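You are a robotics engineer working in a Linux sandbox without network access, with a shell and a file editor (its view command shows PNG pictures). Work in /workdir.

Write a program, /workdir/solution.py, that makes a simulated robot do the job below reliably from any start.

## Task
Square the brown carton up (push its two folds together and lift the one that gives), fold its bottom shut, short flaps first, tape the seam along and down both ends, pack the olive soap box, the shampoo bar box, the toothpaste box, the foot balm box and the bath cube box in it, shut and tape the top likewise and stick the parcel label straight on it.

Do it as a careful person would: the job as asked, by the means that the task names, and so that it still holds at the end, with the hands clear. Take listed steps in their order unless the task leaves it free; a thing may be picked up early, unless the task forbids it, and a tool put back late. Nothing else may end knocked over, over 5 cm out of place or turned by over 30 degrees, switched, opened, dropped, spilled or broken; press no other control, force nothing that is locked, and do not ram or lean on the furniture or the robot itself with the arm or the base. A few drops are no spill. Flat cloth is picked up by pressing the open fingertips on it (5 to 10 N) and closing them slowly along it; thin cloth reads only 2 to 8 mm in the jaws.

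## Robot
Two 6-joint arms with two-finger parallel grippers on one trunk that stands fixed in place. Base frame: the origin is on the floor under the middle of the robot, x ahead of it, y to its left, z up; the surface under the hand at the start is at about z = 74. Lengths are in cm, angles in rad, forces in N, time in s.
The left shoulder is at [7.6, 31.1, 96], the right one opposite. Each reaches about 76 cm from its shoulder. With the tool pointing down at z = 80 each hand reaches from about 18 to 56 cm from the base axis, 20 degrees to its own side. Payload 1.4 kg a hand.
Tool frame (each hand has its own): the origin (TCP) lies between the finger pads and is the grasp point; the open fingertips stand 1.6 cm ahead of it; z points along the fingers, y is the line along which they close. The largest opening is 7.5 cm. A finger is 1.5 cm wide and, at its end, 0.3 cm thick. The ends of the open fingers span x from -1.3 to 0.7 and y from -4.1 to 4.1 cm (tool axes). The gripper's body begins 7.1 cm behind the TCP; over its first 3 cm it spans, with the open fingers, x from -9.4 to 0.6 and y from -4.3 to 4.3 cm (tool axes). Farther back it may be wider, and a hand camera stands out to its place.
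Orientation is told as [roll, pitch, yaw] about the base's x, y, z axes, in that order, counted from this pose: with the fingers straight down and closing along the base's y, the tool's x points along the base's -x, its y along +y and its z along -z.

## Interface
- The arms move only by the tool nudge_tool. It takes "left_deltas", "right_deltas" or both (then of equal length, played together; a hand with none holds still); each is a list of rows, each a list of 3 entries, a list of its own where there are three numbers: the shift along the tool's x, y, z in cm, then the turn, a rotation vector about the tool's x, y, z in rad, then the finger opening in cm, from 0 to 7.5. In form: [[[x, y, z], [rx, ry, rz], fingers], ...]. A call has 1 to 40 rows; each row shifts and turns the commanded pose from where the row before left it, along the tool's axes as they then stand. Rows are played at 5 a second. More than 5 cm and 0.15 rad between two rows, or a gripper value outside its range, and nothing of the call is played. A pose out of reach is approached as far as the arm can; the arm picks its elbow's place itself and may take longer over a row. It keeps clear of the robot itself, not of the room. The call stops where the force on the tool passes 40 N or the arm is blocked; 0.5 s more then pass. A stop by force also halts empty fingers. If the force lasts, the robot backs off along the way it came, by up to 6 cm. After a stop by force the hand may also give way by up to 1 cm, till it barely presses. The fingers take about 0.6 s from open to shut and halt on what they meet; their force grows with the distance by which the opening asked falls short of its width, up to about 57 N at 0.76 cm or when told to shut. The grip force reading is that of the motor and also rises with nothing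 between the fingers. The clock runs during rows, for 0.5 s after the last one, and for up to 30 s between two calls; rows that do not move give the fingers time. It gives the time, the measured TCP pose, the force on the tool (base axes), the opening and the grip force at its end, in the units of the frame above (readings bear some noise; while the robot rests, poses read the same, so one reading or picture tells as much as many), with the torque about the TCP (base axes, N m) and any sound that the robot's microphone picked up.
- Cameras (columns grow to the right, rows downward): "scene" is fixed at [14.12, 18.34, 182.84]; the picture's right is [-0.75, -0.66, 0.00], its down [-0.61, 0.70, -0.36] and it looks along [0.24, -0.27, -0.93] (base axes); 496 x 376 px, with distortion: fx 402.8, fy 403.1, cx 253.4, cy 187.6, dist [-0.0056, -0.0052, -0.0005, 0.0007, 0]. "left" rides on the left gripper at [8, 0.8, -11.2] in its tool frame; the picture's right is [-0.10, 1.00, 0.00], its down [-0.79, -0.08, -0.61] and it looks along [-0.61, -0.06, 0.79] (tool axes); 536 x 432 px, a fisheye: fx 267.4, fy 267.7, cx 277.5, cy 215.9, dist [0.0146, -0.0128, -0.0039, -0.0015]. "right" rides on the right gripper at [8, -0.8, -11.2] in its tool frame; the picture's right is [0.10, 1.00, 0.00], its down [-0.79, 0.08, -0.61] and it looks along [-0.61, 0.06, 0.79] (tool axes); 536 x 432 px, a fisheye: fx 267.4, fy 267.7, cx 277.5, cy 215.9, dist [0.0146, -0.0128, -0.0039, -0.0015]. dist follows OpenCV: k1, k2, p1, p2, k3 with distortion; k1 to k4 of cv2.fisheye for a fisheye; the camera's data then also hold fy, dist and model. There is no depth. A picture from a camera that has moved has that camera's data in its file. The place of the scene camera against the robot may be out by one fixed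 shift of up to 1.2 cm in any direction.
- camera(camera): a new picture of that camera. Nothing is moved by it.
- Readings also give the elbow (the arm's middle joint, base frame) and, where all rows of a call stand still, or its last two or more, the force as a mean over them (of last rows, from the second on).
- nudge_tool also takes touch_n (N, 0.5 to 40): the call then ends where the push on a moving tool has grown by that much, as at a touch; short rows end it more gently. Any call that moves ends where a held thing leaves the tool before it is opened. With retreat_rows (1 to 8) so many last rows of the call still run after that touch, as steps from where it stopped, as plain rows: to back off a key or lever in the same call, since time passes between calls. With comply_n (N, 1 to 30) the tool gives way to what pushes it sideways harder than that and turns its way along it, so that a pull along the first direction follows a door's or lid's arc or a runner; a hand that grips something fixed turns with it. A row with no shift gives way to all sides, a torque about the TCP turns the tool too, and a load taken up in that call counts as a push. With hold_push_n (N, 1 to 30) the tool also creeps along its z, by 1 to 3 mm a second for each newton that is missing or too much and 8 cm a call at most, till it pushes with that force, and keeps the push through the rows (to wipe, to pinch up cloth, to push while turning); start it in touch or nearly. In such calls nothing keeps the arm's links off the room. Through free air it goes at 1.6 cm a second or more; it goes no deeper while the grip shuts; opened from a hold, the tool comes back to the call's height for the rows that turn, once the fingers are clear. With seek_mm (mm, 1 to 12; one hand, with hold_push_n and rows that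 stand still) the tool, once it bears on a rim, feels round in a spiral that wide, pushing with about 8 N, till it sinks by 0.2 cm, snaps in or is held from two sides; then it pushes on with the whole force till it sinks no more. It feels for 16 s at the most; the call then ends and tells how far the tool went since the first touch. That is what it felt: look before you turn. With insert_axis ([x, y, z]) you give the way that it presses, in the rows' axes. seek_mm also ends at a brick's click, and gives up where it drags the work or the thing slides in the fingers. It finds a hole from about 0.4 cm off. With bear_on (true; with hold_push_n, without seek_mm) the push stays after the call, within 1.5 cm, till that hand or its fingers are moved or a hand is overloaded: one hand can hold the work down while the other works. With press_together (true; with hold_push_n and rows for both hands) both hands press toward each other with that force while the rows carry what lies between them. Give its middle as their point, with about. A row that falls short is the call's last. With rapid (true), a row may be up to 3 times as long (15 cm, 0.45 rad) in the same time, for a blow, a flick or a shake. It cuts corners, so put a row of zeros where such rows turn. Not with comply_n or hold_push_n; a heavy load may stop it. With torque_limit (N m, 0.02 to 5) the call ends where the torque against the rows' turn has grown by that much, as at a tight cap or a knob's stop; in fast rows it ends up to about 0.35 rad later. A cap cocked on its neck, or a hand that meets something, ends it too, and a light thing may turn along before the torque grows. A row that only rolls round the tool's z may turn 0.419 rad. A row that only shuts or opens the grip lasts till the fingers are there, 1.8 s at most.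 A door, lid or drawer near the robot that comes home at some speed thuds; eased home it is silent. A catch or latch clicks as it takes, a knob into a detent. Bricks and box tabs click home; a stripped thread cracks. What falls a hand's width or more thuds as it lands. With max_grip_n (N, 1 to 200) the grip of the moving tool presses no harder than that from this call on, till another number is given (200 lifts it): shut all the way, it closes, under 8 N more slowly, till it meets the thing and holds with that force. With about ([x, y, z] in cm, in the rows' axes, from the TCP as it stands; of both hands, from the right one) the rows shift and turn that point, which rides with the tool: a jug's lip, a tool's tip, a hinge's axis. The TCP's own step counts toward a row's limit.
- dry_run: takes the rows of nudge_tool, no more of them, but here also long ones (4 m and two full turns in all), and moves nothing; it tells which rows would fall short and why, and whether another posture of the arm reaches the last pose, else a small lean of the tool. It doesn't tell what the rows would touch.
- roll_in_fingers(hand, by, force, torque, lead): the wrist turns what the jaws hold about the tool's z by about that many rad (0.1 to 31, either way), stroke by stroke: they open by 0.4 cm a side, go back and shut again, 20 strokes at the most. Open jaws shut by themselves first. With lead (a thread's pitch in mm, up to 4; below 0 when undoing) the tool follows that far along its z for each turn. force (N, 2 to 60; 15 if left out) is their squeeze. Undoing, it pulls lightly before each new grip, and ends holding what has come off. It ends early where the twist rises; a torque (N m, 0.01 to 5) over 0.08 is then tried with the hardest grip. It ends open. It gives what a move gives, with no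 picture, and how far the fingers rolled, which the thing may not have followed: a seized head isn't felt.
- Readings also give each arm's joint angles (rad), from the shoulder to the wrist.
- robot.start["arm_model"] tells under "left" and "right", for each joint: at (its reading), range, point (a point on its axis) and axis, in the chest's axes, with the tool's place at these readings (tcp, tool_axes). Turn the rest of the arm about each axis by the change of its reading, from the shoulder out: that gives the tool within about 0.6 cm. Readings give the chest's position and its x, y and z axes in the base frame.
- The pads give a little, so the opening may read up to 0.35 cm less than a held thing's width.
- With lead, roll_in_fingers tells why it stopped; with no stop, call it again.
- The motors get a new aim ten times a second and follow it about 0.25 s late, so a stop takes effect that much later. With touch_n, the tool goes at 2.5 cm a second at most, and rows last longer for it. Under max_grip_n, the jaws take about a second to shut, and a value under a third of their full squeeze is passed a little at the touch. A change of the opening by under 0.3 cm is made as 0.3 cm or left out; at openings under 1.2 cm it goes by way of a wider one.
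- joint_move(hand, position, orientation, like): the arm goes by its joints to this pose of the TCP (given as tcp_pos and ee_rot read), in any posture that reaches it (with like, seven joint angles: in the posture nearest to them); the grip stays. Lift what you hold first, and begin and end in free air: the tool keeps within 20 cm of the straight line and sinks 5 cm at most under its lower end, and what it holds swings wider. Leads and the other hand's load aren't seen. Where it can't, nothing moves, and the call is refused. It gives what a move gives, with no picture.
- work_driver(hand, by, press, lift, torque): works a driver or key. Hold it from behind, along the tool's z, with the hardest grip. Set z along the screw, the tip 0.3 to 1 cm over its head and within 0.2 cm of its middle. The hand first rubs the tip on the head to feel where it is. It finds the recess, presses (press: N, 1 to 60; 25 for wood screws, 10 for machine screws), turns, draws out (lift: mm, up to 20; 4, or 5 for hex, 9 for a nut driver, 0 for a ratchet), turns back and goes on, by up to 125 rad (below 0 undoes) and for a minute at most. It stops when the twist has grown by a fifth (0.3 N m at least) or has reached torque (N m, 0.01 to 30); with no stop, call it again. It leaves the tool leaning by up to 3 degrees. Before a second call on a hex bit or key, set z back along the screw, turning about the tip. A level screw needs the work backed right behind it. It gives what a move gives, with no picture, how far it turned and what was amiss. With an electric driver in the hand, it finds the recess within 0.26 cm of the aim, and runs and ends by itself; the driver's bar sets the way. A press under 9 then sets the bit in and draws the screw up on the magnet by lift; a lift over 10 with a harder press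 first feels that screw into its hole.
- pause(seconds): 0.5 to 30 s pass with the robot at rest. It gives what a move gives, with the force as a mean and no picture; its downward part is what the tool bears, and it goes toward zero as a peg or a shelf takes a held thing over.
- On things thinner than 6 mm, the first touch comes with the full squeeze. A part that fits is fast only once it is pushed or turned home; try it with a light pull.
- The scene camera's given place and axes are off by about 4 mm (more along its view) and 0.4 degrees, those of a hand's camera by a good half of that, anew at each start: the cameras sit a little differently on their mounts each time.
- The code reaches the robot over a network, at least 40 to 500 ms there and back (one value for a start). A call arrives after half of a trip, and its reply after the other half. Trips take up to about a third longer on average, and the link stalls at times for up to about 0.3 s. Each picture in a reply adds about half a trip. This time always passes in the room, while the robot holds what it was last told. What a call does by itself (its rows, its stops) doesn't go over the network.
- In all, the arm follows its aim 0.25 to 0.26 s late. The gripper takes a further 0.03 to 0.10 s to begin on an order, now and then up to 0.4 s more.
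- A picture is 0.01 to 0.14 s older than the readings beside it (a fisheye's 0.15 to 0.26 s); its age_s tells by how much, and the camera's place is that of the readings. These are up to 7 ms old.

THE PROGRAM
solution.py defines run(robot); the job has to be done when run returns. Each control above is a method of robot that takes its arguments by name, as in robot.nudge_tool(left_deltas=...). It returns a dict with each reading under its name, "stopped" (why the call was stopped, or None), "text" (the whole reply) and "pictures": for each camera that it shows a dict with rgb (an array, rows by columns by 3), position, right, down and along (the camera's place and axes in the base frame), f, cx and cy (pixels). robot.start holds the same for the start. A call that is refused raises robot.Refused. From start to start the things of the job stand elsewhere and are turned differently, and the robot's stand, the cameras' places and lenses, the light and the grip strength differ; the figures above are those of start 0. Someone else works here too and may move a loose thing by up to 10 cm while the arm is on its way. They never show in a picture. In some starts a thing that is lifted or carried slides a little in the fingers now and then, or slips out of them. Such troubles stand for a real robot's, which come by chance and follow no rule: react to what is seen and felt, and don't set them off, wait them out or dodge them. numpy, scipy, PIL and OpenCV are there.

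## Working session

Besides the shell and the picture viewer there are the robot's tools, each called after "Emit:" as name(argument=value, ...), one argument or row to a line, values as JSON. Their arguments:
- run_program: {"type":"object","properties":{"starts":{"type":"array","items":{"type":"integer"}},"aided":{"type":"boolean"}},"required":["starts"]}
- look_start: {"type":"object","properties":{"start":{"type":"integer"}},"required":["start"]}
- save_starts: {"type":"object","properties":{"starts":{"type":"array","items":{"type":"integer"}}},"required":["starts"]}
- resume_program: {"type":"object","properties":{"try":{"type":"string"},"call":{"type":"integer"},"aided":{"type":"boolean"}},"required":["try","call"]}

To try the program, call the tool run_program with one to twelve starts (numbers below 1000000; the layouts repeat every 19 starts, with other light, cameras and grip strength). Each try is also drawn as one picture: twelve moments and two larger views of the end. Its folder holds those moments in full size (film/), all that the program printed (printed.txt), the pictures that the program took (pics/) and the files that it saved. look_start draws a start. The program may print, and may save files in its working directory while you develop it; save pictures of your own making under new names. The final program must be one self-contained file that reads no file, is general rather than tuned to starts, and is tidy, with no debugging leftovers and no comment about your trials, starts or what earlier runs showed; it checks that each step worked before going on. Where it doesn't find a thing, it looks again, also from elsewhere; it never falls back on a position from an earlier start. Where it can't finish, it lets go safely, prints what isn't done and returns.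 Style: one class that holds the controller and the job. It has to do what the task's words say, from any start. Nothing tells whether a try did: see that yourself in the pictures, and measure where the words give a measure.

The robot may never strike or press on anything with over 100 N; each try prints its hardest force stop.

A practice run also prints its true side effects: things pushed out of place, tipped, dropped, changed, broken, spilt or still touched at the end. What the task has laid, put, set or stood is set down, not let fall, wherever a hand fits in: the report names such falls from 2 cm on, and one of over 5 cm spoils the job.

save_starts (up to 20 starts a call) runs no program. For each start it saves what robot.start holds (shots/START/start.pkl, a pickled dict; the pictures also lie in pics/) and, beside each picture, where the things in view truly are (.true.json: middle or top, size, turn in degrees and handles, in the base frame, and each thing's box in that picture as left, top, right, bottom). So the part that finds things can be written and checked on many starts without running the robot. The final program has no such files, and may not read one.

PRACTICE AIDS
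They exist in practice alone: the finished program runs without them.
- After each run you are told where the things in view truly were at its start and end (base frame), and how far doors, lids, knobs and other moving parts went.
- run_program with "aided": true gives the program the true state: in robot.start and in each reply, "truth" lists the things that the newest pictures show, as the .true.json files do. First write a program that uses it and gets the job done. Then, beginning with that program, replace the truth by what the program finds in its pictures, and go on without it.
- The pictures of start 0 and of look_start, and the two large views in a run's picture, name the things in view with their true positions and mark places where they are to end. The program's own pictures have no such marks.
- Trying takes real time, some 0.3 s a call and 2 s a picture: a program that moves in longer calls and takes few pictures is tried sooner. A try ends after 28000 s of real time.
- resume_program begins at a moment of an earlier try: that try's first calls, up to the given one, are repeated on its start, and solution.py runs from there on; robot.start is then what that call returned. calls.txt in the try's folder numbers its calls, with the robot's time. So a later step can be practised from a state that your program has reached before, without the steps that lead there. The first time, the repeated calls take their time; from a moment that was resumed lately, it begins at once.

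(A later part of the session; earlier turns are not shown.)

```bash
cd /workdir; cat src/g_boxes.py src/h_clear.py
```

```text
    # ---------------------------------------------------------------- the boxes

    @staticmethod
    def box_grip(box, quarter, pitch, offset, twist=0.0):
        """The tool's pose at a box, and the box's width between the fingers."""
        x = turned(UP, 90 * quarter) @ box.R[:, 0]
        R = turned(UP, twist) @ leaning(x, pitch, x)
        spot = box.centre + offset * x + (box.half[2] - 0.3) * UP
        return Aim(spot, R, 7.5), 2 * box.half[1 - quarter % 2]

    @staticmethod
    def before(aim, share):
        """An aim on the way to a grip, from which the hand's camera sees the box."""
        return aim._replace(p=aim.p + share * (2.5 * UP - 5.5 * aim.R[:, 2]))

    @staticmethod
    def as_load(box, aim):
        r = box.half.min()
        spread = [np.linspace(r - half, half - r, int(half / r + 0.99)) for half in box.half]
        centres = (box.centre + np.array(list(itertools.product(*spread))) @ box.R.T - aim.p) @ aim.R
        return Load(np.column_stack([centres, np.full(len(centres), r + 0.2)]), (box.centre - aim.p) @ aim.R, 0.7)

    def box_grips(self, name, hand, loosely=False):
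        """The ways in which a hand can take a box, the best first; loosely, also near its end or askew."""
        box = self.blocks[name][0]

        def plan(_, *option):
            aim = self.box_grip(box, *option)[0]
            return [self.before(aim, 1.0), self.before(aim, 0.5), aim, aim._replace(p=aim.p + 6 * UP)]

        spare = min(box.half[0] - 1.6, 2.6)
        offsets, twists = (-spare, 0, spare), (0,)
        if loosely:
            offsets += (min(box.half[0] - 1.1, 4.0), -min(box.half[0] - 1.1, 4.0))
            twists += (-15, 15) + (-24, 24) * int(box.half[1] < 2)
        options = choices(graded((0, 1, 2, 3) if box.half[0] < 3 else (0, 2)), graded(range(-55, 21, 5), -20, 200),
                          graded(offsets, 0, 10), graded(twists, 0, 25))
        return self.ranked(hand, plan, options, (name,), need=0.2, enough=1.0, count=8 if loosely else len(options))

    def pick(self, hand, name, grip):
        """Takes a box and lifts it."""
        aim = self.box_grip(self.blocks[name][0], *grip)[0]
        self.travel(**{hand: self.before(aim, 1.0)}, rest=2)
        self.confirm(name, hand)
        box = self.blocks[name][0]
        aim, width = self.box_grip(box, *grip)
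        self.move(**{hand: [self.before(aim, 0.6), aim]}, step=2.0)
        self.fingers(hand, 0.0, rest=5, max_grip_n=14)
        self.dbg("picked " + name, hand)  #dbg
        if abs(self.opening(hand) - width) > 0.6:
            raise Trouble(f"the {name} is not in the fingers")
        self.held[hand], self.carrying[hand] = self.as_load(box, self.box_grip(box, *grip[:3])[0]), (name, grip)
        del self.blocks[name]
        out = max(17.5 - corners([box])[:, 0].min(), 0) * AHEAD
        self.move(**{hand: [self.shifted(hand, out + z * UP) for z in (0.7, 6)]}, step=2.0)

    def let_go(self, hand, name, box, gap):
        self.held[hand] = self.carrying[hand] = None
        self.fingers(hand, gap)
        self.blocks[name], self.poses[name] = [box], np.array([*box.centre[:2], bearing(box.R[:, 0])])

    def pack(self, name):
        """Sets a box down at its place in the carton, leaning so that the hand keeps to the carton's middle."""
        hand, box = "left", self.blocks[name][0]
        along, side, inner, roll, height = PLACES[name]
        _, d, across = self.seam()
        floor = np.array([*self.carton.centre[:2], TABLE + 2 * CARD + height])

        def setting(grip, tilt, up, share=1.0, back=0.0):
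            aim, width = self.box_grip(box, *grip[:3])
            lying = turned(UP, bearing(d) - bearing(box.R[:, 0]) - 90 * grip[0])
            turn = turned(d, -side * roll * share) @ turned(across, tilt) @ lying
            low = ((corners([box]) - box.centre) @ turn[2]).min()
            aside = side * (inner + width / 2) * across
            centre = floor + (along - back) * d + share * aside * np.cos(np.radians(1.6 * roll)) + (up - low) * UP
            flat = Block(floor + along * d + aside + box.half[2] * UP, lying @ box.R, box.half)
            return Aim(centre + turn @ (aim.p - box.centre), turn @ aim.R, width + 1.1), flat

        def plan(_, grip, tilt, back):
            return [setting(grip, tilt, *step)[0] for step in
                    ((0.5,), (2, 1, back), (4.5, 1, back), (7.5, 0.75, back), (10.5, 0.5, back), (19.3 - height, 0.3, back))]

        grips = [(-score, option) for score, option, _ in self.box_grips(name, hand)]
        options = choices(grips, graded((-8, -4, 0, 4, 8, 12), 0, 40), graded((0, -0.8), 0, 10))
        option = self.choose([hand], plan, options, "pack the " + name, ignore=("carton", *BOXES), need=-0.5, enough=3)[1]
        aims = plan(hand, *option)
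        print("      clear", [self.nearest(hand, a) for a in aims], "tcp", F([(aims[0].p - floor) @ v for v in (d, across, UP)]))  #dbg
        self.pick(hand, name, option[0])
        carried = [aim._replace(gap=0.0) for aim in aims]
        self.approach(left=carried[-1])
        for k in (4, 3, 2, 1, 0):
            self.move(left=carried[k], step=2.0)
            high = self.pose(hand)[0][2] - aims[k].p[2]
            if high > 1.6:
                break
        self.dbg("set " + name, hand)  #dbg
        if high > 1.6 and self.pose(hand)[0][2] - aims[0].p[2] > 3.6:
            self.move(left=carried[min(k + 2, 5):], step=2.0)
            raise Trouble(f"the {name} does not go down into the carton")
        if high > 1.0:
            self.move(left=self.shifted(hand, (high - 0.5) * UP))
        self.let_go(hand, name, setting(*option[:2], 0)[1], aims[0].gap)
        self.move(left=[self.shifted(hand, 2.5 * UP), *aims[3:]])

    def contents(self):
        """What shows in the open carton: tint and light on a grid over its floor."""
        view = self.see_carton()
        top, d, across = self.seam()
        along, aside = np.meshgrid(np.arange(-10.5, 10.6, 0.5), np.arange(-7.0, 7.1, 0.5))
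        pixels = project(view, top - 7 * UP + along[..., None] * d + aside[..., None] * across)
        return np.stack([sampled(layer, pixels) for layer in (view.tint[..., 0], view.tint[..., 1], 0.4 * view.light)], -1)

    def put_aside(self, hand, name):
        """Sets a box down in a free spot: beside the site with the left hand, or within that hand's reach."""
        box = level_block(*self.poses[name][:2], TABLE + BOXES[name][2] / 2, BOXES[name], self.poses[name][2])
        edge = self.site_edge()

        def lying(spot, turn):
            return level_block(*spot[:2], box.centre[2], BOXES[name], bearing(spot - SHOULDERS["left"]) + turn)

        def cost(spot, turn):
            points, margin = outline([lying(spot, turn)], 3.0), self.table_margin([spot[:2]]) - box.half[0]
            if hand == "left" and points[:, 1].min() < edge + 2 or margin < 3:
                return np.inf
            far = {each: np.linalg.norm((spot - SHOULDERS[each])[:2]) for each in SIDE}
            return (max(6 - self.room(points, (name,)), 0) ** 2 / 9 + abs(turn) / 60 + max(6 - margin, 0) / 3
                    + (abs(far["left"] - 42) if hand == "left" else max(far.values()) - 45) / 12)

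        def setting(grip, spot, turn, half):
            aim, flat = self.box_grip(box, *grip[:3])[0], lying(spot, turn + half - 90 * (grip[0] % 2))
            return Aim(flat.centre + flat.R @ box.R.T @ (aim.p - box.centre), flat.R @ box.R.T @ aim.R, 7.5), flat

        def plan(_, grip, place, half):
            aim = setting(grip, *place, half)[0]
            return [aim, aim._replace(p=aim.p + 6 * UP)]

        if self.held[hand]:
            grips = [(0.0, self.carrying[hand][1])]
        else:
            grips = [(-score, option) for score, option, _ in self.box_grips(name, hand, loosely=True)]
        places = sorted(((cost(spot, turn), (tuple(spot), turn)) for spot in self.spots for turn in (0, -30, 30, -60, 60)))
        options = choices(grips, [place for place in places[:60] if place[0] < 4], graded((0, 180)))
        with self.unloaded(hand):
            option = self.choose([hand], plan, options, "move the " + name, ignore=(name,), need=0.3, enough=1.0)[1]
        if not self.held[hand]:
            self.pick(hand, name, option[0])
        down, over = plan(hand, *option)
        self.travel(**{hand: over._replace(gap=0.0)})
        self.move(**{hand: down._replace(gap=0.0)}, step=2.0)
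        self.let_go(hand, name, setting(option[0], *option[1], option[2])[1], 7.5)
        self.move(**{hand: over})
        self.dbg_thing(name, self.poses[name])  #dbg

    # ---------------------------------------------------------------- making room

    def room(self, points, ignore=()):
        """The least distance of these points from the things."""
        return min(block_distance(block, points).min() for name, blocks in self.blocks.items()
                   if name not in (*ignore, "robot") for block in blocks)

    def table_margin(self, points):
        return min(cv2.pointPolygonTest(self.table, (float(x), float(y)), True) for x, y in points)

    def push_round(self, name):
        """Turns a box that lies crosswise at the end of the arms' reach till it points at a shoulder: one of its ends
        is pushed away, or drawn nearer with the fingers hooked over it."""
        box, pose = self.blocks[name][0], self.poses[name]

        def away(hand):
            return unit((box.centre - SHOULDERS[hand]) * [1, 1, 0])

        def swing(hand, quarter, angle):
            """The box's pivot, the spot to push, the way to push it, and the turn that comes of it."""
            end = turned(UP, 90 * quarter) @ box.R[:, 0]
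            turn = angle * np.sign(np.cross(end, away(hand))[2])
            way, length = np.sign(turn) * np.cross(UP, end), box.half[quarter % 2]
            return box.centre - 0.8 * length * end, 1.5 * length * end - box.half[1 - quarter % 2] * way, way, turn

        def cost(hand, *option):
            pivot, _, _, turn = swing(hand, *option)
            self.set_pose(name, [*(pivot + turned(UP, turn) @ (box.centre - pivot))[:2], pose[2] + turn])
            grips = self.box_grips(name, hand, loosely=True) if self.room(outline(self.blocks[name]), (name,)) > 0 else []
            self.set_pose(name, pose)
            return 0.5 * (hand == "right") + (option[1] < 0) + abs(turn) / 100 - grips[0][0] if grips else np.inf

        def plan(hand, option, *posture):
            pivot, spot, way, turn = swing(hand, *option)
            R = tilted(*posture, away(hand))
            steps = (((0, 3.5, 4), (0, 2.2, 0.2), (0, 0.1, 0.2), (0.5, 0.1, 0.2), (1, 0.1, 0.2), (1, 2, 0.5), (1, 3, 4))
                     if option[1] > 0 else ((0, 0, 4), (0, 1.4, 2), (0, 1.4, 0.2), (0.5, 1.6, 0), (1, 1.6, 0), (1, 2, 2), (1, 2, 4)))
            return [fingertip(pivot + turned(UP, share * turn) @ (spot - off * way) + z * UP, R, 0.0) for share, off, z in steps]

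        pushing = choices(graded((90, 180, 270)), graded(range(40, 71, 10), 50, 60), graded((-15, 0, 15), 0, 50))
        hooking = choices(graded((180,)), graded(range(35, 56, 5), 35, 30), graded((0,)))
        found = []
        for hand in SIDE:
            swings = itertools.product((0, 1, 2, 3) if box.half[0] < 3 else (0, 2), (-50, -35, 20, 35, 50, 65))
            options = [(price + more, (option, *posture)) for option in swings if (price := cost(hand, *option)) < np.inf
                       for more, posture in (pushing if option[1] > 0 else hooking)]
            found += [(score, hand, aims) for score, _, aims in self.ranked(hand, plan, sorted(options), (name,), enough=1.0)]
        if not found:
            raise NoWay(f"there is no way to reach the {name}")
        _, hand, aims = max(found, key=lambda f: f[0])
        self.park(OTHER[hand])
        self.travel(**{hand: aims[0]})
        self.move(**{hand: aims[1:]}, step=1.2)
        self.locate(name)

    def fetch(self, name):
        """Brings a box to the left of the site, if need be by way of the right hand."""
        for _ in range(4):
            with contextlib.suppress(NoWay):
                return self.put_aside("left", name)
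            self.park("left")
            if np.linalg.norm(self.poses[name][:2] - SHOULDERS["left"][:2]) > 52:
                with contextlib.suppress(NoWay):
                    self.put_aside("right", name)
                    self.park("right")
                    continue
            self.push_round(name)
        self.put_aside("left", name)

    def site_edge(self):
        """How far to the left the room for the work on the carton goes."""
        return max(17.0, self.flat_place(("gun", *BOXES))[1] + 25) if self.carton.shear < 10 else 17.0

    def clear_site(self, wait=False):
        """Moves the boxes that are in the carton's way, and those that are far off."""
        def far(name):
            return np.linalg.norm(self.poses[name][:2] - SHOULDERS["left"][:2])

        edge = self.site_edge()
        for name in sorted(set(BOXES) - set(self.packed), key=far):
            if corners(self.blocks[name])[:, 1].min() < edge or far(name) > 58:
                try:
                    self.fetch(name)
                except NoWay:
                    if not wait:
                        raise

    @staticmethod
    def flat_sweep(pose):
        """The room that the flat carton and the hands at its folds take up."""
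        return moved([level_block(0, 0, 78, (39, 26, 8)), level_block(0, 3, 78, (54, 12, 8))], *pose)

    def flat_cost(self, pose, ignore=()):
        """How ill a pose suits the flat carton for being squared up."""
        place, yaw = self.site("flat")
        off = (pose - [*place, yaw + 2.5 * (pose[0] - place[0])]) / [4.0, 6.0, 5.0]
        return off @ off + max(2.0 - self.room(outline(self.flat_sweep(pose)), (*CARTON, *ignore)), 0) ** 2

    def flat_place(self, ignore=()):
        place, yaw = self.site("flat")
        return min((np.array([*place + [x, y], yaw + 2.5 * x]) for x in (-3.5, -2, 0, 2) for y in range(-4, 11, 2)),
                   key=lambda pose: self.flat_cost(pose, ignore))

    def place_flat(self):
        """Brings the flat carton to where both hands reach its folds."""
        best = self.flat_place(BOXES)
        for _ in range(3):
            self.locate("flat")
            if self.flat_cost(self.poses["flat"], BOXES) < self.flat_cost(best, BOXES) + 1.2:
                return
            self.slide_flat(best[:2], best[2])
        self.locate("flat")

    def slide_flat(self, place, yaw):
        """Presses on the flat carton with both hands and slides it to a place, round what is in the way."""
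        start = self.carton
        shift, swing = np.array([*(place - start.centre[:2]), 0.0]), wrapped(yaw - bearing(start.R[:, 0]))

        def slid(x, y, turn):
            return start._replace(centre=start.centre + shift * [x, y, 0], R=turned(UP, turn * swing) @ start.R)

        def way(via):
            return [slid(*shares) for shares in (*np.linspace(0, via, 4)[1:], *np.linspace(via, 1, 4)[1:])]

        def worth(via):
            rooms = [min(self.room(outline(panels(tube)), CARTON), 3.0) for tube in way(via)]
            return sum(rooms) - np.abs(np.array(via) - 0.5).sum()

        stages = way(max(itertools.product((0.5, 0.0, 1.0), repeat=3), key=worth))

        def plan(hand, along, *posture):
            def pressing(tube, z, push):
                spot = np.array([*(tube.centre - SIDE[hand] * along * tube.R[:, 0])[:2], TABLE + 3 * CARD + z])
                R = tube.R @ start.R.T @ tilted(*posture, heading(-40 * SIDE[hand]))
                return fingertip(spot, R, 2.0, -push * UP)

            aims = [pressing(tube, 0, 7) for tube in (start, *stages)]
            pulls = [b._replace(push=b.push + 2.2 * unit(b.p + b.R @ TIP - a.p - a.R @ TIP + 1e-6))
                     for a, b in itertools.pairwise(aims)]
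            return [pressing(start, 4, 0), aims[0], *pulls, aims[-1], pressing(stages[-1], 0, 0), pressing(stages[-1], 4, 0)]

        options = choices(graded((8, 12, 16), 12, 30), graded((0, 180)), graded(range(0, 51, 10), 0, 60), graded((0,)))
        chosen = self.choose_pair(plan, options, "slide the flat carton", CARTON, need=0.0, enough=0.0)
        aims = {hand: plan(hand, *chosen[hand]) for hand in SIDE}
        self.approach(**{hand: aims[hand][0] for hand in SIDE})
        self.move(**{hand: aims[hand][1] for hand in SIDE}, step=1.5)
        self.dbg("pressed", *SIDE)  #dbg
        self.move(**{hand: aims[hand][2:-3] for hand in SIDE}, step=1.5, rest=2)
        self.dbg("slid", *SIDE)  #dbg
        self.move(**{hand: aims[hand][-3:] for hand in SIDE}, step=1.5)
        self.set_pose("flat", [*place, yaw])
```

```bash
cd /workdir; cat src/y_job.py src/z_run.py src/i_gun.py
```

```text
    # ---------------------------------------------------------------- the job

    def withdraw(self):
        """Sets down what the hands carry, lets go of all else and takes the hands away."""
        def back_off(hand, *shifts):
            ways = [aim for aim in (self.shifted(hand, by) for by in shifts) if self.rate(hand, [aim])[0] > 0.02]
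            if ways:
                self.move(**{hand: ways[0]}, step=1.5)

        for hand in SIDE:
            if self.carrying[hand] and self.carrying[hand][0] == "carton":
                self.carrying[hand] = None
                back_off(hand, -3.0 * UP)
            if self.carrying[hand] and self.carrying[hand][0] != "label" and self.opening(hand) < 1.2:
                self.held[hand] = self.carrying[hand] = None
        for hand in sorted(SIDE, key=lambda hand: not self.carrying[hand]):
            self.take_up(hand, self.aim[hand].gap)
            if self.carrying[hand]:
                back_off(hand, 10 * UP, 6 * UP, 3 * UP)
            elif np.abs(self.joints(hand) - PARKED).max() > 0.1:
                self.fingers(hand, min(self.opening(hand) + 2.5, 7.5) if self.opening(hand) > 0.1 else 0.0)
                back_off(hand, 2 * UP - 4 * self.aim[hand].R[:, 2], 5 * UP)
        self.park(*(hand for hand in SIDE if not self.carrying[hand]))
        for hand in SIDE:
            if self.carrying[hand] and self.carrying[hand][0] == "gun":
                self.lay_gun(self.poses["gun"])
            elif self.carrying[hand] and self.carrying[hand][0] in BOXES:
                self.park(hand)
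                view = self.look("scene")
                for name in set(BOXES) - {*self.packed, self.carrying[hand][0]}:
                    self.find(name, view)
                self.put_aside(hand, self.carrying[hand][0])
        self.park()

    def look_over(self):
        """Finds the carton and the loose things anew."""
        if self.table is None:
            return
        if self.carton.shear < 10:
            self.locate("flat")
            view = self.look("scene")
        else:
            standing = self.carton.R[2, 2] > 0.5 and (max(self.carton.flaps) > 0 or self.packed)
            view = self.see_carton(*part_shut(self.carton) if standing else tumbled(self.carton))
        for name in ("gun", *BOXES):
            if name not in self.packed and not (name in self.blocks and self.refine(name, view, self.poses[name])):
                self.locate(name, view)

    def make_room(self):
        """Takes the gun and the boxes out of the carton's way."""
        self.ready_gun()
        self.clear_site(wait=True)
        self.place_flat()
        self.clear_site()

    def open_carton(self):
        """Squares the carton up and stands it on the site with its bottom flaps on top."""
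        for _ in range(8):
            tube, (place, yaw) = self.carton, self.site("fold")
            if tube.R[2, 2] > 0.5:
                if abs(tube.shear - 90) < 4:
                    return
                self.shear_square(place, yaw)
            elif tube.shear > 22:
                self.stand_up(place, yaw + 12)
            else:
                if self.tries:
                    self.make_room()
                self.place_flat()
                self.square_up()
            self.see_carton(tube)
        raise Trouble("the carton does not stay square")

    def bring_to(self, name):
        for _ in range(3):
            if self.is_at(name):
                return
            tube = self.carton
            self.swing_round(*self.site(name))
            self.see_carton(tube)

    def fold_shut(self):
        """Folds the flaps at the upper end, the short ones first."""
        self.let_flaps_up()
        if max(self.carton.flaps[1::2]) < 30:
            self.bring_to("fold")
            most = min(152 + 4 * self.tries, 160)
            self.shut_short_flaps(left=most, right=108 if self.carton.shut else most)
            self.see_carton()
            self.bring_to("tape")
        self.shut_long_flaps()
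        self.see_carton(*part_shut(self.carton))

    def tape_shut(self):
        """Tapes the seam at the upper end."""
        if self.tries:
            if min(self.carton.flaps) > 80 and self.taped():
                return
            self.fold_shut()
        self.locate("gun")
        self.ready_gun()
        self.take_gun()
        self.tape()
        self.park("left")
        self.lay_gun(self.poses["gun"])
        if not self.taped():
            self.let_flaps_up()
            raise Trouble("the tape does not lie along the seam and down both ends")

    def turn_over(self):
        """Stands the carton on its taped bottom."""
        if not self.carton.shut:
            self.note(self.carton._replace(R=self.carton.R * [1, -1, -1], shear=90.0, shut=True, flaps=(0, 0, 0, 0)))
        for _ in range(5):
            if self.carton.R[2, 2] > 0.5:
                return
            if self.carton.R[2, 2] < -0.5:
                self.tip_over()
            else:
                self.stand_up(*self.site("pack"))
            self.see_carton(*tumbled(self.carton))
        raise Trouble("the carton does not come to stand on its bottom")

    def pack_box(self, name):
        """Packs a box, and sees that it lies in the carton."""
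        self.clear_site()
        self.bring_to("pack")
        before, mishap = self.contents(), None
        try:
            try:
                self.pack(name)
            except NoWay:
                self.fetch(name)
                self.pack(name)
        except Trouble as trouble:
            mishap = trouble
            self.withdraw()
        changed = ndimage.binary_opening(np.linalg.norm(self.contents() - before, axis=-1) > 0.2, iterations=2)
        print("   changed", changed.sum() / 4)  #dbg
        if changed.sum() < 30 and (mishap or self.find(name, self.look("scene"))):
            raise mishap or Trouble(f"the {name} is not in the carton")
        self.packed.append(name)
        self.dbg_packed()  #dbg

    def stick_label(self):
        """Sticks the label on, and sees that it lies straight."""
        if self.carrying["right"] or not self.label_shows():
            if not self.carrying["right"]:
                self.take_label()
            self.lay_label()
            if not self.label_shows():
                raise Trouble("the label is not on the carton")
        self.press_label()
        self.see_carton()
        if not self.label_shows():
            raise Trouble("the label does not stay on the carton")
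        askew = abs(wrapped(self.poses["label"][2] - bearing(self.carton.R[:, 0]), 180))
        if askew > 8:
            print(f"The label has stuck {askew:.0f} degrees askew.")

    def attempt(self, step):
        """Does a step. After a trouble it lets go, looks again and takes the step up anew. Tells whether it is done."""
        for self.tries in range(5):
            try:
                if self.tries:
                    self.withdraw()
                    self.look_over()
                step()
                return True
            except (Trouble, self.robot.Refused) as trouble:
                self.dbg_trouble(trouble)  #dbg
                print(f"Trouble: {trouble}.")
        return False

    def steps(self):
        return [("find the things", self.survey), ("make room", self.make_room),
                ("square the carton up", self.open_carton), ("fold the bottom shut", self.fold_shut),
                ("tape the bottom", self.tape_shut), ("turn the carton over", self.turn_over),
                *((f"pack the {name}", functools.partial(self.pack_box, name)) for name in PLACES),
                ("fold the top shut", self.fold_shut), ("tape the top", self.tape_shut),
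                ("put the tape gun back", self.return_gun), ("stick the label on", self.stick_label)]

    def run(self):
        """Does the steps in their order; where one cannot be done, it leaves things safe and says what is left."""
        steps = self.steps()
        for k, (_, step) in enumerate(steps):
            if not self.attempt(step):
                self.attempt(self.withdraw)
                if self.gun_home is not None and step != self.return_gun:
                    self.attempt(self.return_gun)
                print("Not done: " + "; ".join(what for what, _ in steps[k:]) + ".")
                return
        print("The carton is packed, taped and labelled.")


def run(robot):
    CartonPacker(robot).run()

    # ---------------------------------------------------------------- the tape gun

    @staticmethod
    def gun_aim(centre, R, lean=18, side=1, gap=0.0):
        """The tool at the gun's handle, leaning toward its nose; for taping, with the camera on that side (1)."""
        hold = leaning(AHEAD, lean, side * AHEAD)
        return Aim(centre + R @ GUN_GRIP, R @ hold, gap, None, hold.T @ (GUN_ROLLER - GUN_GRIP))

    def at_gun(self, pose, grip, *heights, gap=0.0):
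        """The aims at and over the gun as it lies there."""
        return [self.gun_aim(np.array([*pose[:2], 76.9 + z]), turned(UP, pose[2]), *grip, gap) for z in heights]

    def take_gun(self, grip=(18, 1), lift=8):
        self.travel(right=self.at_gun(self.poses["gun"], grip, 8, gap=6.0), rest=2)
        self.confirm("gun", "right")
        if self.gun_home is None:
            self.gun_home = self.poses["gun"]
        self.move(right=self.at_gun(self.poses["gun"], grip, 4, 0, gap=6.0), step=2.0)
        self.fingers("right", 3.2, rest=1, max_grip_n=200)
        self.fingers("right", 0.0)
        self.dbg("gun", "right")  #dbg
        if abs(self.opening("right") - 2.2) > 0.4:
            raise Trouble("the tape gun's handle is not in the fingers")
        hold = self.gun_aim(np.zeros(3), np.eye(3), *grip)
        balls = np.column_stack([(GUN_BALLS[:, :3] - hold.p) @ hold.R, GUN_BALLS[:, 3]])
        self.held["right"] = Load(balls, (np.array([1.0, 0.0, -0.3]) - hold.p) @ hold.R, 4.5)
        self.carrying["right"] = "gun", grip
        del self.blocks["gun"]
        self.move(right=self.at_gun(self.poses["gun"], grip, lift), step=2.0)

    def lay_gun(self, pose, lift=7):
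        over, near, down = self.at_gun(pose, self.carrying["right"][1], lift, 1.5, 0)
        self.travel(right=over)
        self.move(right=near, step=2.0)
        self.move(right=down._replace(push=-5.5 * UP), step=0.5)
        self.held["right"] = self.carrying["right"] = None
        self.move(right=down)
        self.fingers("right", 6.0)
        self.set_pose("gun", pose)
        self.move(right=self.shifted("right", 8 * UP))
        self.dbg_thing("gun", pose)  #dbg

    def shift_gun(self, pose):
        """Lays the gun there, by whichever grip serves both places."""
        def plan(_, *grip):
            return [aim for place in (self.poses["gun"], pose) for aim in self.at_gun(place, grip, 8, 0, gap=6.0)]

        options = choices(graded((10, 20, 30, 40), 20, 40), graded((-1, 1)))
        self.take_gun(self.choose(["right"], plan, options, "move the tape gun", ignore=("gun", "table", *CARTON))[1], 4)
        self.lay_gun(pose, 4)

    def ready_gun(self):
        """Sees to it that the gun lies out of the way, and such that the hand can take it for taping."""
        def plan(_, *pose):
            return self.at_gun(pose, (18, 1), 8, 0, gap=6.0)

        def fits(pose, slack):
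            points = outline(moved(bulk_of("gun"), *pose)[::2], 4.0)
            return (self.rate("right", plan("right", *pose), ("gun", "table", *CARTON))[0] > 0.02 + 0.06 * slack
                    and min(block_distance(site, points).min() for site in sites) > 2 * slack
                    and self.room(points, ("gun",)) > 3 * slack - 1
                    and (not slack or self.table_margin([pose[:2]]) > min(margin, 6)))

        home = self.poses["gun"]
        sites = [level_block(*self.site("flat")[0], TABLE, (36, 52, 20))]
        if self.carton.shear < 10:
            sites += self.flat_sweep(self.flat_place(("gun", *BOXES)))
        margin = self.table_margin([home[:2]])
        if not fits(home, 0):
            options = choices(graded(range(-12, 13, 3), 0, 10), graded(range(-21, 10, 3), 0, 10), graded(range(0, 71, 5), 0, 40))
            pose = next((home + change for _, change in options if fits(home + change, 1)), None)
            if pose is None:
                raise Trouble("there is no room for the tape gun")
            self.shift_gun(pose)

    def return_gun(self):
        """Lays the gun back where it was."""
        for _ in range(3):
            self.locate("gun")
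            off = self.poses["gun"] - self.gun_home
            if np.hypot(*off[:2]) < 2.0 and abs(wrapped(off[2])) < 12:
                return
            self.shift_gun(self.gun_home)
        raise Trouble("the tape gun does not come to lie where it was")
```

```bash
cd /workdir
cat src/e_job.py
```

```text
    # ---------------------------------------------------------------- squaring and turning the carton

    @staticmethod
    def site(name):
        return np.array(SITES[name][:2]), SITES[name][2]

    def is_at(self, name, cm=2.5, degrees=7):
        place, yaw = self.site(name)
        return (np.linalg.norm(self.carton.centre[:2] - place) < cm
                and abs(wrapped(bearing(self.carton.R[:, 0]) - yaw, 180)) < degrees)

    def note(self, tube):
        """Takes the carton to be there and in that shape."""
        self.carton, parts = tube, panels(tube)
        spread = (corners(parts) - tube.centre) @ tube.R
        low, high = spread.min(0), spread.max(0)
        self.blocks.update({"carton": [Block(tube.centre + tube.R @ (low + high) / 2, tube.R, (high - low) / 2)],
                            "walls": parts[:8], "short flaps": parts[8::2], "long flaps": parts[9::2]})

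    def square_up(self):
        """Pushes the two folds together, lifts the right one and bends the walls up."""
        flat = self.carton
        u = flat.R[:, 0]
        v = np.cross(UP, u)
        fold = {hand: np.array([*(flat.centre - 19.5 * side * u)[:2], TABLE]) for hand, side in SIDE.items()}

        def prop(out, z=0.0, push=None, lean=30):
            return fingertip(fold["left"] - out * u + z * UP, leaning(u, lean, -v), 0.0, push)

        def lifter(out, z, push=None, lean=18):
            return fingertip(fold["right"] + out * u + z * UP, leaning(-u, lean, -v), 0.0, push)

        def arc(angle, press, drive=3.0, radius=16.1):
            spoke = turned(v, -angle) @ u
            return lifter(radius * spoke @ u - 16.1, 0.3 + radius * spoke[2], drive * np.cross(spoke, v) - press * spoke)

        def bend(*steps):
            aims = [arc(*step) for step in steps]
            self.move(left=[prop(0, 0, max(-aim.push @ u, 2) * u - 1.5 * UP, np.interp(step[0], [55, 85], [30, 39]))
                            for step, aim in zip(steps, aims)], right=aims, step=1.5)

        def span():
            return np.linalg.norm(self.point("left") - self.point("right"))

        if min(self.rate("left", [prop(2.3)], ("table", *CARTON))[1], self.rate("right", [lifter(2.3, 0)], ("table", *CARTON))[1]) < 0:
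            raise NoWay("there is no room for the hands at the carton's folds")
        self.approach(left=prop(2.5, 4), right=lifter(2.5, 4))
        for height, lean, force in ((0.72 - 0.1 * self.tries, 18, 24), (0.3, -12, 27), (0.85, 18, 27), (0.55, 18, 30), (0.0, -12, 30)):
            self.move(left=[prop(2.3, 0.5), prop(2.3, 0, -2 * UP)],
                      right=[lifter(2.3, 0.5, None, lean), lifter(2.3, 0, -2 * UP, lean)], step=1.5)
            self.dbg_tips("floor", fold, u)  #dbg
            z = min(self.point("right")[2] - TABLE, 0.6) + height
            asked = z + 0.5
            for _ in range(3 if height else 0):
                self.move(right=lifter(2.3, asked, None, lean))
                error = self.point("right")[2] - TABLE - z
                if abs(error) < 0.08:
                    break
                asked -= error
            self.move(left=[prop(0, 0, -1.5 * UP), prop(0, 0, 6 * u - 1.5 * UP)],
                      right=[lifter(0, z, None, lean), lifter(0, z, -6 * u, lean)], step=0.8)
            apart = span()
            self.dbg_tips("met", fold, u)  #dbg
            if apart < 37.8:
                raise Trouble("a fingertip has missed the carton's fold")
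            for hand in SIDE:
                fold[hand] += (self.point(hand) - fold[hand]) @ u * u
            self.move(left=[prop(0, 0, f * u - 1.5 * UP) for f in (12, force)],
                      right=[lifter(-0.2, z + h, -f * unit(39 * u + h * UP), lean) for f, h in ((12, 2), (force, 3.5))],
                      step=1.5, rest=2)
            self.dbg_tips("pop", fold, u)  #dbg
            bend((25, 16, 1.5), (40, 10, 2.5))
            print("   span", F([apart, span()]))  #dbg
            if span() < apart - 5:
                raise Trouble("a fingertip has slipped off the carton's fold")
            if span() < apart - 1.2:
                break
            self.move(left=[prop(0, 0, 8 * u), prop(0, 0, 4 * u), prop(2, 1)],
                      right=[lifter(-0.3, 4, -8 * u), lifter(0, 0.6, -4 * u), lifter(2, 1.5)], step=1.5)
        else:
            raise Trouble("the carton does not open")
        bend((55, 8), (70, 8), (82, 8), (94, 8))
        self.wait(5)
        self.dbg("up")  #dbg
        bend((80, 4, 1.5), (65, 2, 0.5), (50, 0, 0), (40, 0, 0, 17.5))
        self.move(left=[prop(2, 0.5), prop(2.5, 4)], right=self.shifted("right", 4 * u + 3 * UP))
        centre = (fold["left"] + fold["right"]) / 2 + WIDE * (np.cos(np.radians(44)) - 1) * u
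        self.note(on_table(flat._replace(centre=centre, shear=44.0)))

    def stand_up(self, place, yaw):
        """Takes the lying carton by the upper flap that is next to be shut, and stands it with that flap on top."""
        start, sag, ways = self.carton, 7.0, {}
        upper = 1 if start.R[2, 1] > 0 else 3
        axis = start.R[:, 2]
        hinge = np.cross(axis, UP)
        pivot = np.array([*start.centre[:2], TABLE]) + ((corners(panels(start)) - start.centre) @ axis).min() * axis

        def carried(tilt, t=0.0, lift=0.0, swing=0.0, goal=place):
            raised = pivot + turned(hinge, tilt) @ (start.centre - pivot)
            R = turned(UP, t * swing) @ turned(hinge, tilt + (90 - tilt) * t) @ start.R
            return on_table(start._replace(centre=(1 - t) * raised + t * np.array([*goal, 0.0]), R=R), lift)

        def way(bend, swing, goal):
            stages = [(carried(share * (bend - sag)), share * sag) for share in (0, 0, 0.33, 0.67, 1)]
            stages += [(carried(bend - sag, t, lift, swing, goal), bent) for t, lift, bent in
                       ((0, 2.5, sag), *((t, 3.2, sag) for t in (0.2, 0.4, 0.6, 0.8)), (1, 2.2, sag), (1, 0, 2))]
            return [(side_of(tube, upper)[0], flap_of(tube, upper, -bent).R) for tube, bent in stages]

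        def body_clears(along, sweep, bend, side):
            flap, balls = flap_of(start, upper), hand_balls(3.0)
            balls = balls[balls[:, 2] < -6]
            R = flap.R @ turned(AHEAD, sweep) @ frame(-UP, [0, side, 0])
            centres = flap.centre + flap.R @ [0, along, 1.4] + balls[:, :3] @ np.array([R.T, (turned(hinge, bend) @ R).T])
            return min((block_distance(block, centres) - balls[:, 3]).min() for block in panels(start)[8:]) > 0.2

        def plan(hand, grip, swing, goal):
            along, sweep, bend, side = grip
            if (bend, swing, goal) not in ways:
                ways[bend, swing, goal] = way(bend, swing, goal)
            stages = ways[bend, swing, goal]
            gaps = [7.5, *(0.8 + 4.3 * np.sin(np.radians(share * bend)) for share in (1, 0.9, 0.55, 0.2)), *[0.0] * 7]
            aims = [Aim(crease + R @ [0, along, 5.3 + 0.1 * min(k, 4)],
                        stages[max(k, 4)][1] @ turned(AHEAD, sweep) @ frame(-UP, [0, side, 0]), gap)
                    for k, ((crease, R), gap) in enumerate(zip(stages, gaps))]
            return [aims[0]._replace(p=aims[0].p - 6 * aims[0].R[:, 2]), *aims, Aim(aims[-1].p + 4.5 * UP, aims[-1].R, 4.0)]

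        swing = wrapped(yaw - bearing(start.R[:, 0]), 180)
        middle = (start.centre - side_of(start, upper)[0]) @ flap_of(start, upper).R[:, 1]
        goals = [(np.hypot(x, y) / 20, tuple(np.add(place, (x, y)))) for x, y in ((0, 0), (-3, 3), (-3, -3))
                 if not x or self.table_margin([np.add(place, (x, y))]) > 10]
        grips = [(cost, grip) for cost, grip in
                 choices(graded((-7, -3.5, 0, 3.5, 7), middle, 8), graded(range(-60, 61, 15), 0, 120),
                         graded((10, 20, 30, 40, 50), 10, 20), graded((1, -1))) if body_clears(*grip)]
        options = choices(grips, graded((swing, swing / 2, swing - np.copysign(180, swing)), swing, 100), goals)
        hand, option = self.choose(SIDE, plan, options, "stand the carton up", ignore=CARTON)
        aims = plan(hand, *option)
        self.approach(**{hand: aims[0]})
        self.move(**{hand: aims[1]}, step=2.0)
        self.move(**{hand: aims[2]}, rest=1, max_grip_n=200)
        self.move(**{hand: aims[3:6]}, step=1.5)
        self.fingers(hand, 0.0, max_grip_n=40)
        self.dbg("gripped", hand)  #dbg
        if self.opening(hand) < 0.12:
            raise Trouble("the carton's flap is not in the fingers")
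        self.carrying[hand] = "carton", None
        self.move(**{hand: aims[6:-2]}, step=2.5, turn=0.09)
        self.dbg("turned", hand)  #dbg
        self.carrying[hand] = None
        self.move(**{hand: aims[-2]}, step=0.8)
        self.dbg("down", hand)  #dbg
        self.fingers(hand, 4.0)
        self.move(**{hand: aims[-1]}, step=2.0)
        self.note(carried(0, 1, 0, *option[-2:]))

    def ends(self, tube, first=0):
        """Which of two facing sides of the carton each hand is to work on."""
        leftmost = max((first, first + 2), key=lambda k: side_of(tube, k)[0][1])
        return {"left": leftmost, "right": (leftmost + 2) % 4}

    def lead_by_flaps(self, short, *legs):
        """Takes the standing carton by two facing flaps through stages, and rests after each leg but the last."""
        start, stages = self.carton, [tube for leg in legs for tube in leg]
        sides = self.ends(stages[len(stages) // 2 - 1], 0 if short else 1)

        def plan(hand, side, sweep, bend, offset):
            def grasp(tube, gap, back=0.0):
                crease, (out, along, up) = side_of(tube, sides[hand])[0], flap_of(tube, sides[hand], -bend).R.T
                R = turned(along, 1.4 * back * (bend > 0)) @ turned(out, sweep) @ frame(-up, side * along)
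                return Aim(crease + offset * along + 5.8 * up - bend * 0.1 * (gap > 0) * out + back * UP, R, gap)

            return [grasp(start, 4.5, 4.8), grasp(start, 4.5), *(grasp(tube, 0.0) for tube in stages),
                    grasp(stages[-1], 3.2), grasp(stages[-1], 3.2, 4.8)]

        options = choices(graded((1, -1)), graded(range(-50, 51, 10), 0, 60), graded((0, 5, 10, 15), 0, 20),
                          graded((0,) if short else (-7, -3.5, 0, 3.5, 7), 0, 30))
        chosen = self.choose_pair(plan, options, "take the carton by its flaps", CARTON)
        aims = {hand: iter(plan(hand, *chosen[hand])) for hand in SIDE}

        def following(count):
            return {hand: list(itertools.islice(aims[hand], count)) for hand in SIDE}

        self.approach(**following(1))
        self.move(**following(1), step=2.0)
        self.move(**{hand: self.aim[hand]._replace(gap=0.0) for hand in SIDE}, rest=4, max_grip_n=45)
        self.dbg("gripped", *SIDE)  #dbg
        if min(self.opening(hand) for hand in SIDE) < 0.12:
            raise Trouble("the carton's flaps are not in the fingers")
        for leg in legs:
            self.move(**following(len(leg)), step=2.0, turn=0.08)
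            self.dbg("led", *SIDE)  #dbg
            if leg is not legs[-1]:
                self.wait(10)
        self.move(**following(1), rest=2)
        self.move(**following(1), step=2.0)
        self.note(stages[-1])

    def on_the_way(self, place, yaw, t, shear):
        """The standing carton, so far on its way to a place."""
        start = self.carton
        return start._replace(centre=(1 - t) * start.centre + t * np.array([*place, start.centre[2]]), shear=shear,
                              R=turned(UP, t * wrapped(yaw - bearing(start.R[:, 0]), 180)) @ start.R)

    def shear_square(self, place, yaw):
        """Bends the standing carton past square, so that it stays square, and sets it there."""
        shear = self.carton.shear
        most = 138 if shear < 90 else 65
        past = [self.on_the_way(place, yaw - 0.35 * (angle - 90), 1, angle) for angle in np.linspace(90, most, 3)]
        self.lead_by_flaps(True, [self.on_the_way(place, yaw, 0.5, (shear + 90) / 2), *past], past[1::-1])

    def swing_round(self, place, yaw):
        self.lead_by_flaps(False, [self.on_the_way(place, yaw, t, 90.0) for t in (0.25, 0.5, 0.75, 1)])

    def tip_over(self):
        """Lays the standing carton on its side: the left hand pushes, the right one stops its foot and lets it down."""
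        _, d, n = self.seam()
        start = self.carton
        shift = next((far for far in range(4, 11) if self.table_margin([(start.centre + (far - 21) * n)[:2]]) > 5.5), 11)
        half, height = WIDE + CARD, 2 * HINGE[1] + FLAP + CARD / 2
        foot = np.array([*start.centre[:2], TABLE]) + (shift - half) * n

        def tipped(angle):
            turn = turned(d, -angle)
            return start._replace(centre=foot + turn @ (start.centre + shift * n - foot), R=turn @ start.R)

        def stop(hand, spin, lean, sweep):
            R = tilted(spin, lean, sweep, n)
            return [fingertip(foot + along * n + z * UP, R, 0.0)
                    for along, z in ((-shift - 3.5, 4.0), (-shift - 2, 1.6), (-0.3, 1.6), (-4, 3.0))]

        def tip(hand, option, angle, off=0.0):
            spot = ((2 * half + 0.3 + off) * n + (height - 2.0) * UP if hand == "left" else
                    (2 * half - 4.5) * n + (height + 1.8 + off) * UP)
            return fingertip(foot + turned(d, -angle) @ spot, tilted(*option, -SIDE[hand] * n), 0.0)

        def plan(hand, *option):
            return [tip(hand, option, angle, 1.5) for angle in
                    ((0, 20, 35, 50, 50, 50) if hand == "left" else (20, 20, 35, 50, 70, 90))]

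        options = choices(graded(range(0, 360, 30)), graded(range(20, 71, 10), 50, 80), graded(range(-45, 46, 15), 0, 90))
        self.blocks["walls"] = [panels(tipped(17))[k] for k in range(12)]
        stopping = stop("right", *self.choose(["right"], lambda *o: stop(*o)[2:], options, "stop the carton's foot",
                                              ignore=("carton", "short flaps", "long flaps"), need=-0.5, enough=0.5)[1])
        self.note(start)
        chosen = self.choose_pair(plan, options, "tip the carton", CARTON, count=20)

        def both(*angles):
            return {hand: [tip(hand, chosen[hand], angle) for angle in angles] for hand in SIDE}

        self.approach(left=tip("left", chosen["left"], 0, 3.0), right=stopping[0])
        self.move(right=stopping[1:3], step=1.2)
        self.dbg("slid", "right")  #dbg
        self.move(left=both(0, 7, 14, 19)["left"], step=1.0)
        self.dbg("tilted", *SIDE)  #dbg
        self.note(tipped(19))
        self.move(right=stopping[3], step=2.0)
        self.travel(right=tip("right", chosen["right"], 19, 2.0), ignore=("carton",))
        self.move(**both(*range(22, 51, 7)), step=1.2)
        self.dbg("over", *SIDE)  #dbg
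        self.move(right=both(58, 66, 74, 82, 90)["right"], step=1.2)
        self.dbg("down", *SIDE)  #dbg
        self.move(left=self.shifted("left", 4 * UP + 2 * n), right=tip("right", chosen["right"], 88, 4.0))
        self.note(on_table(tipped(90)))
```

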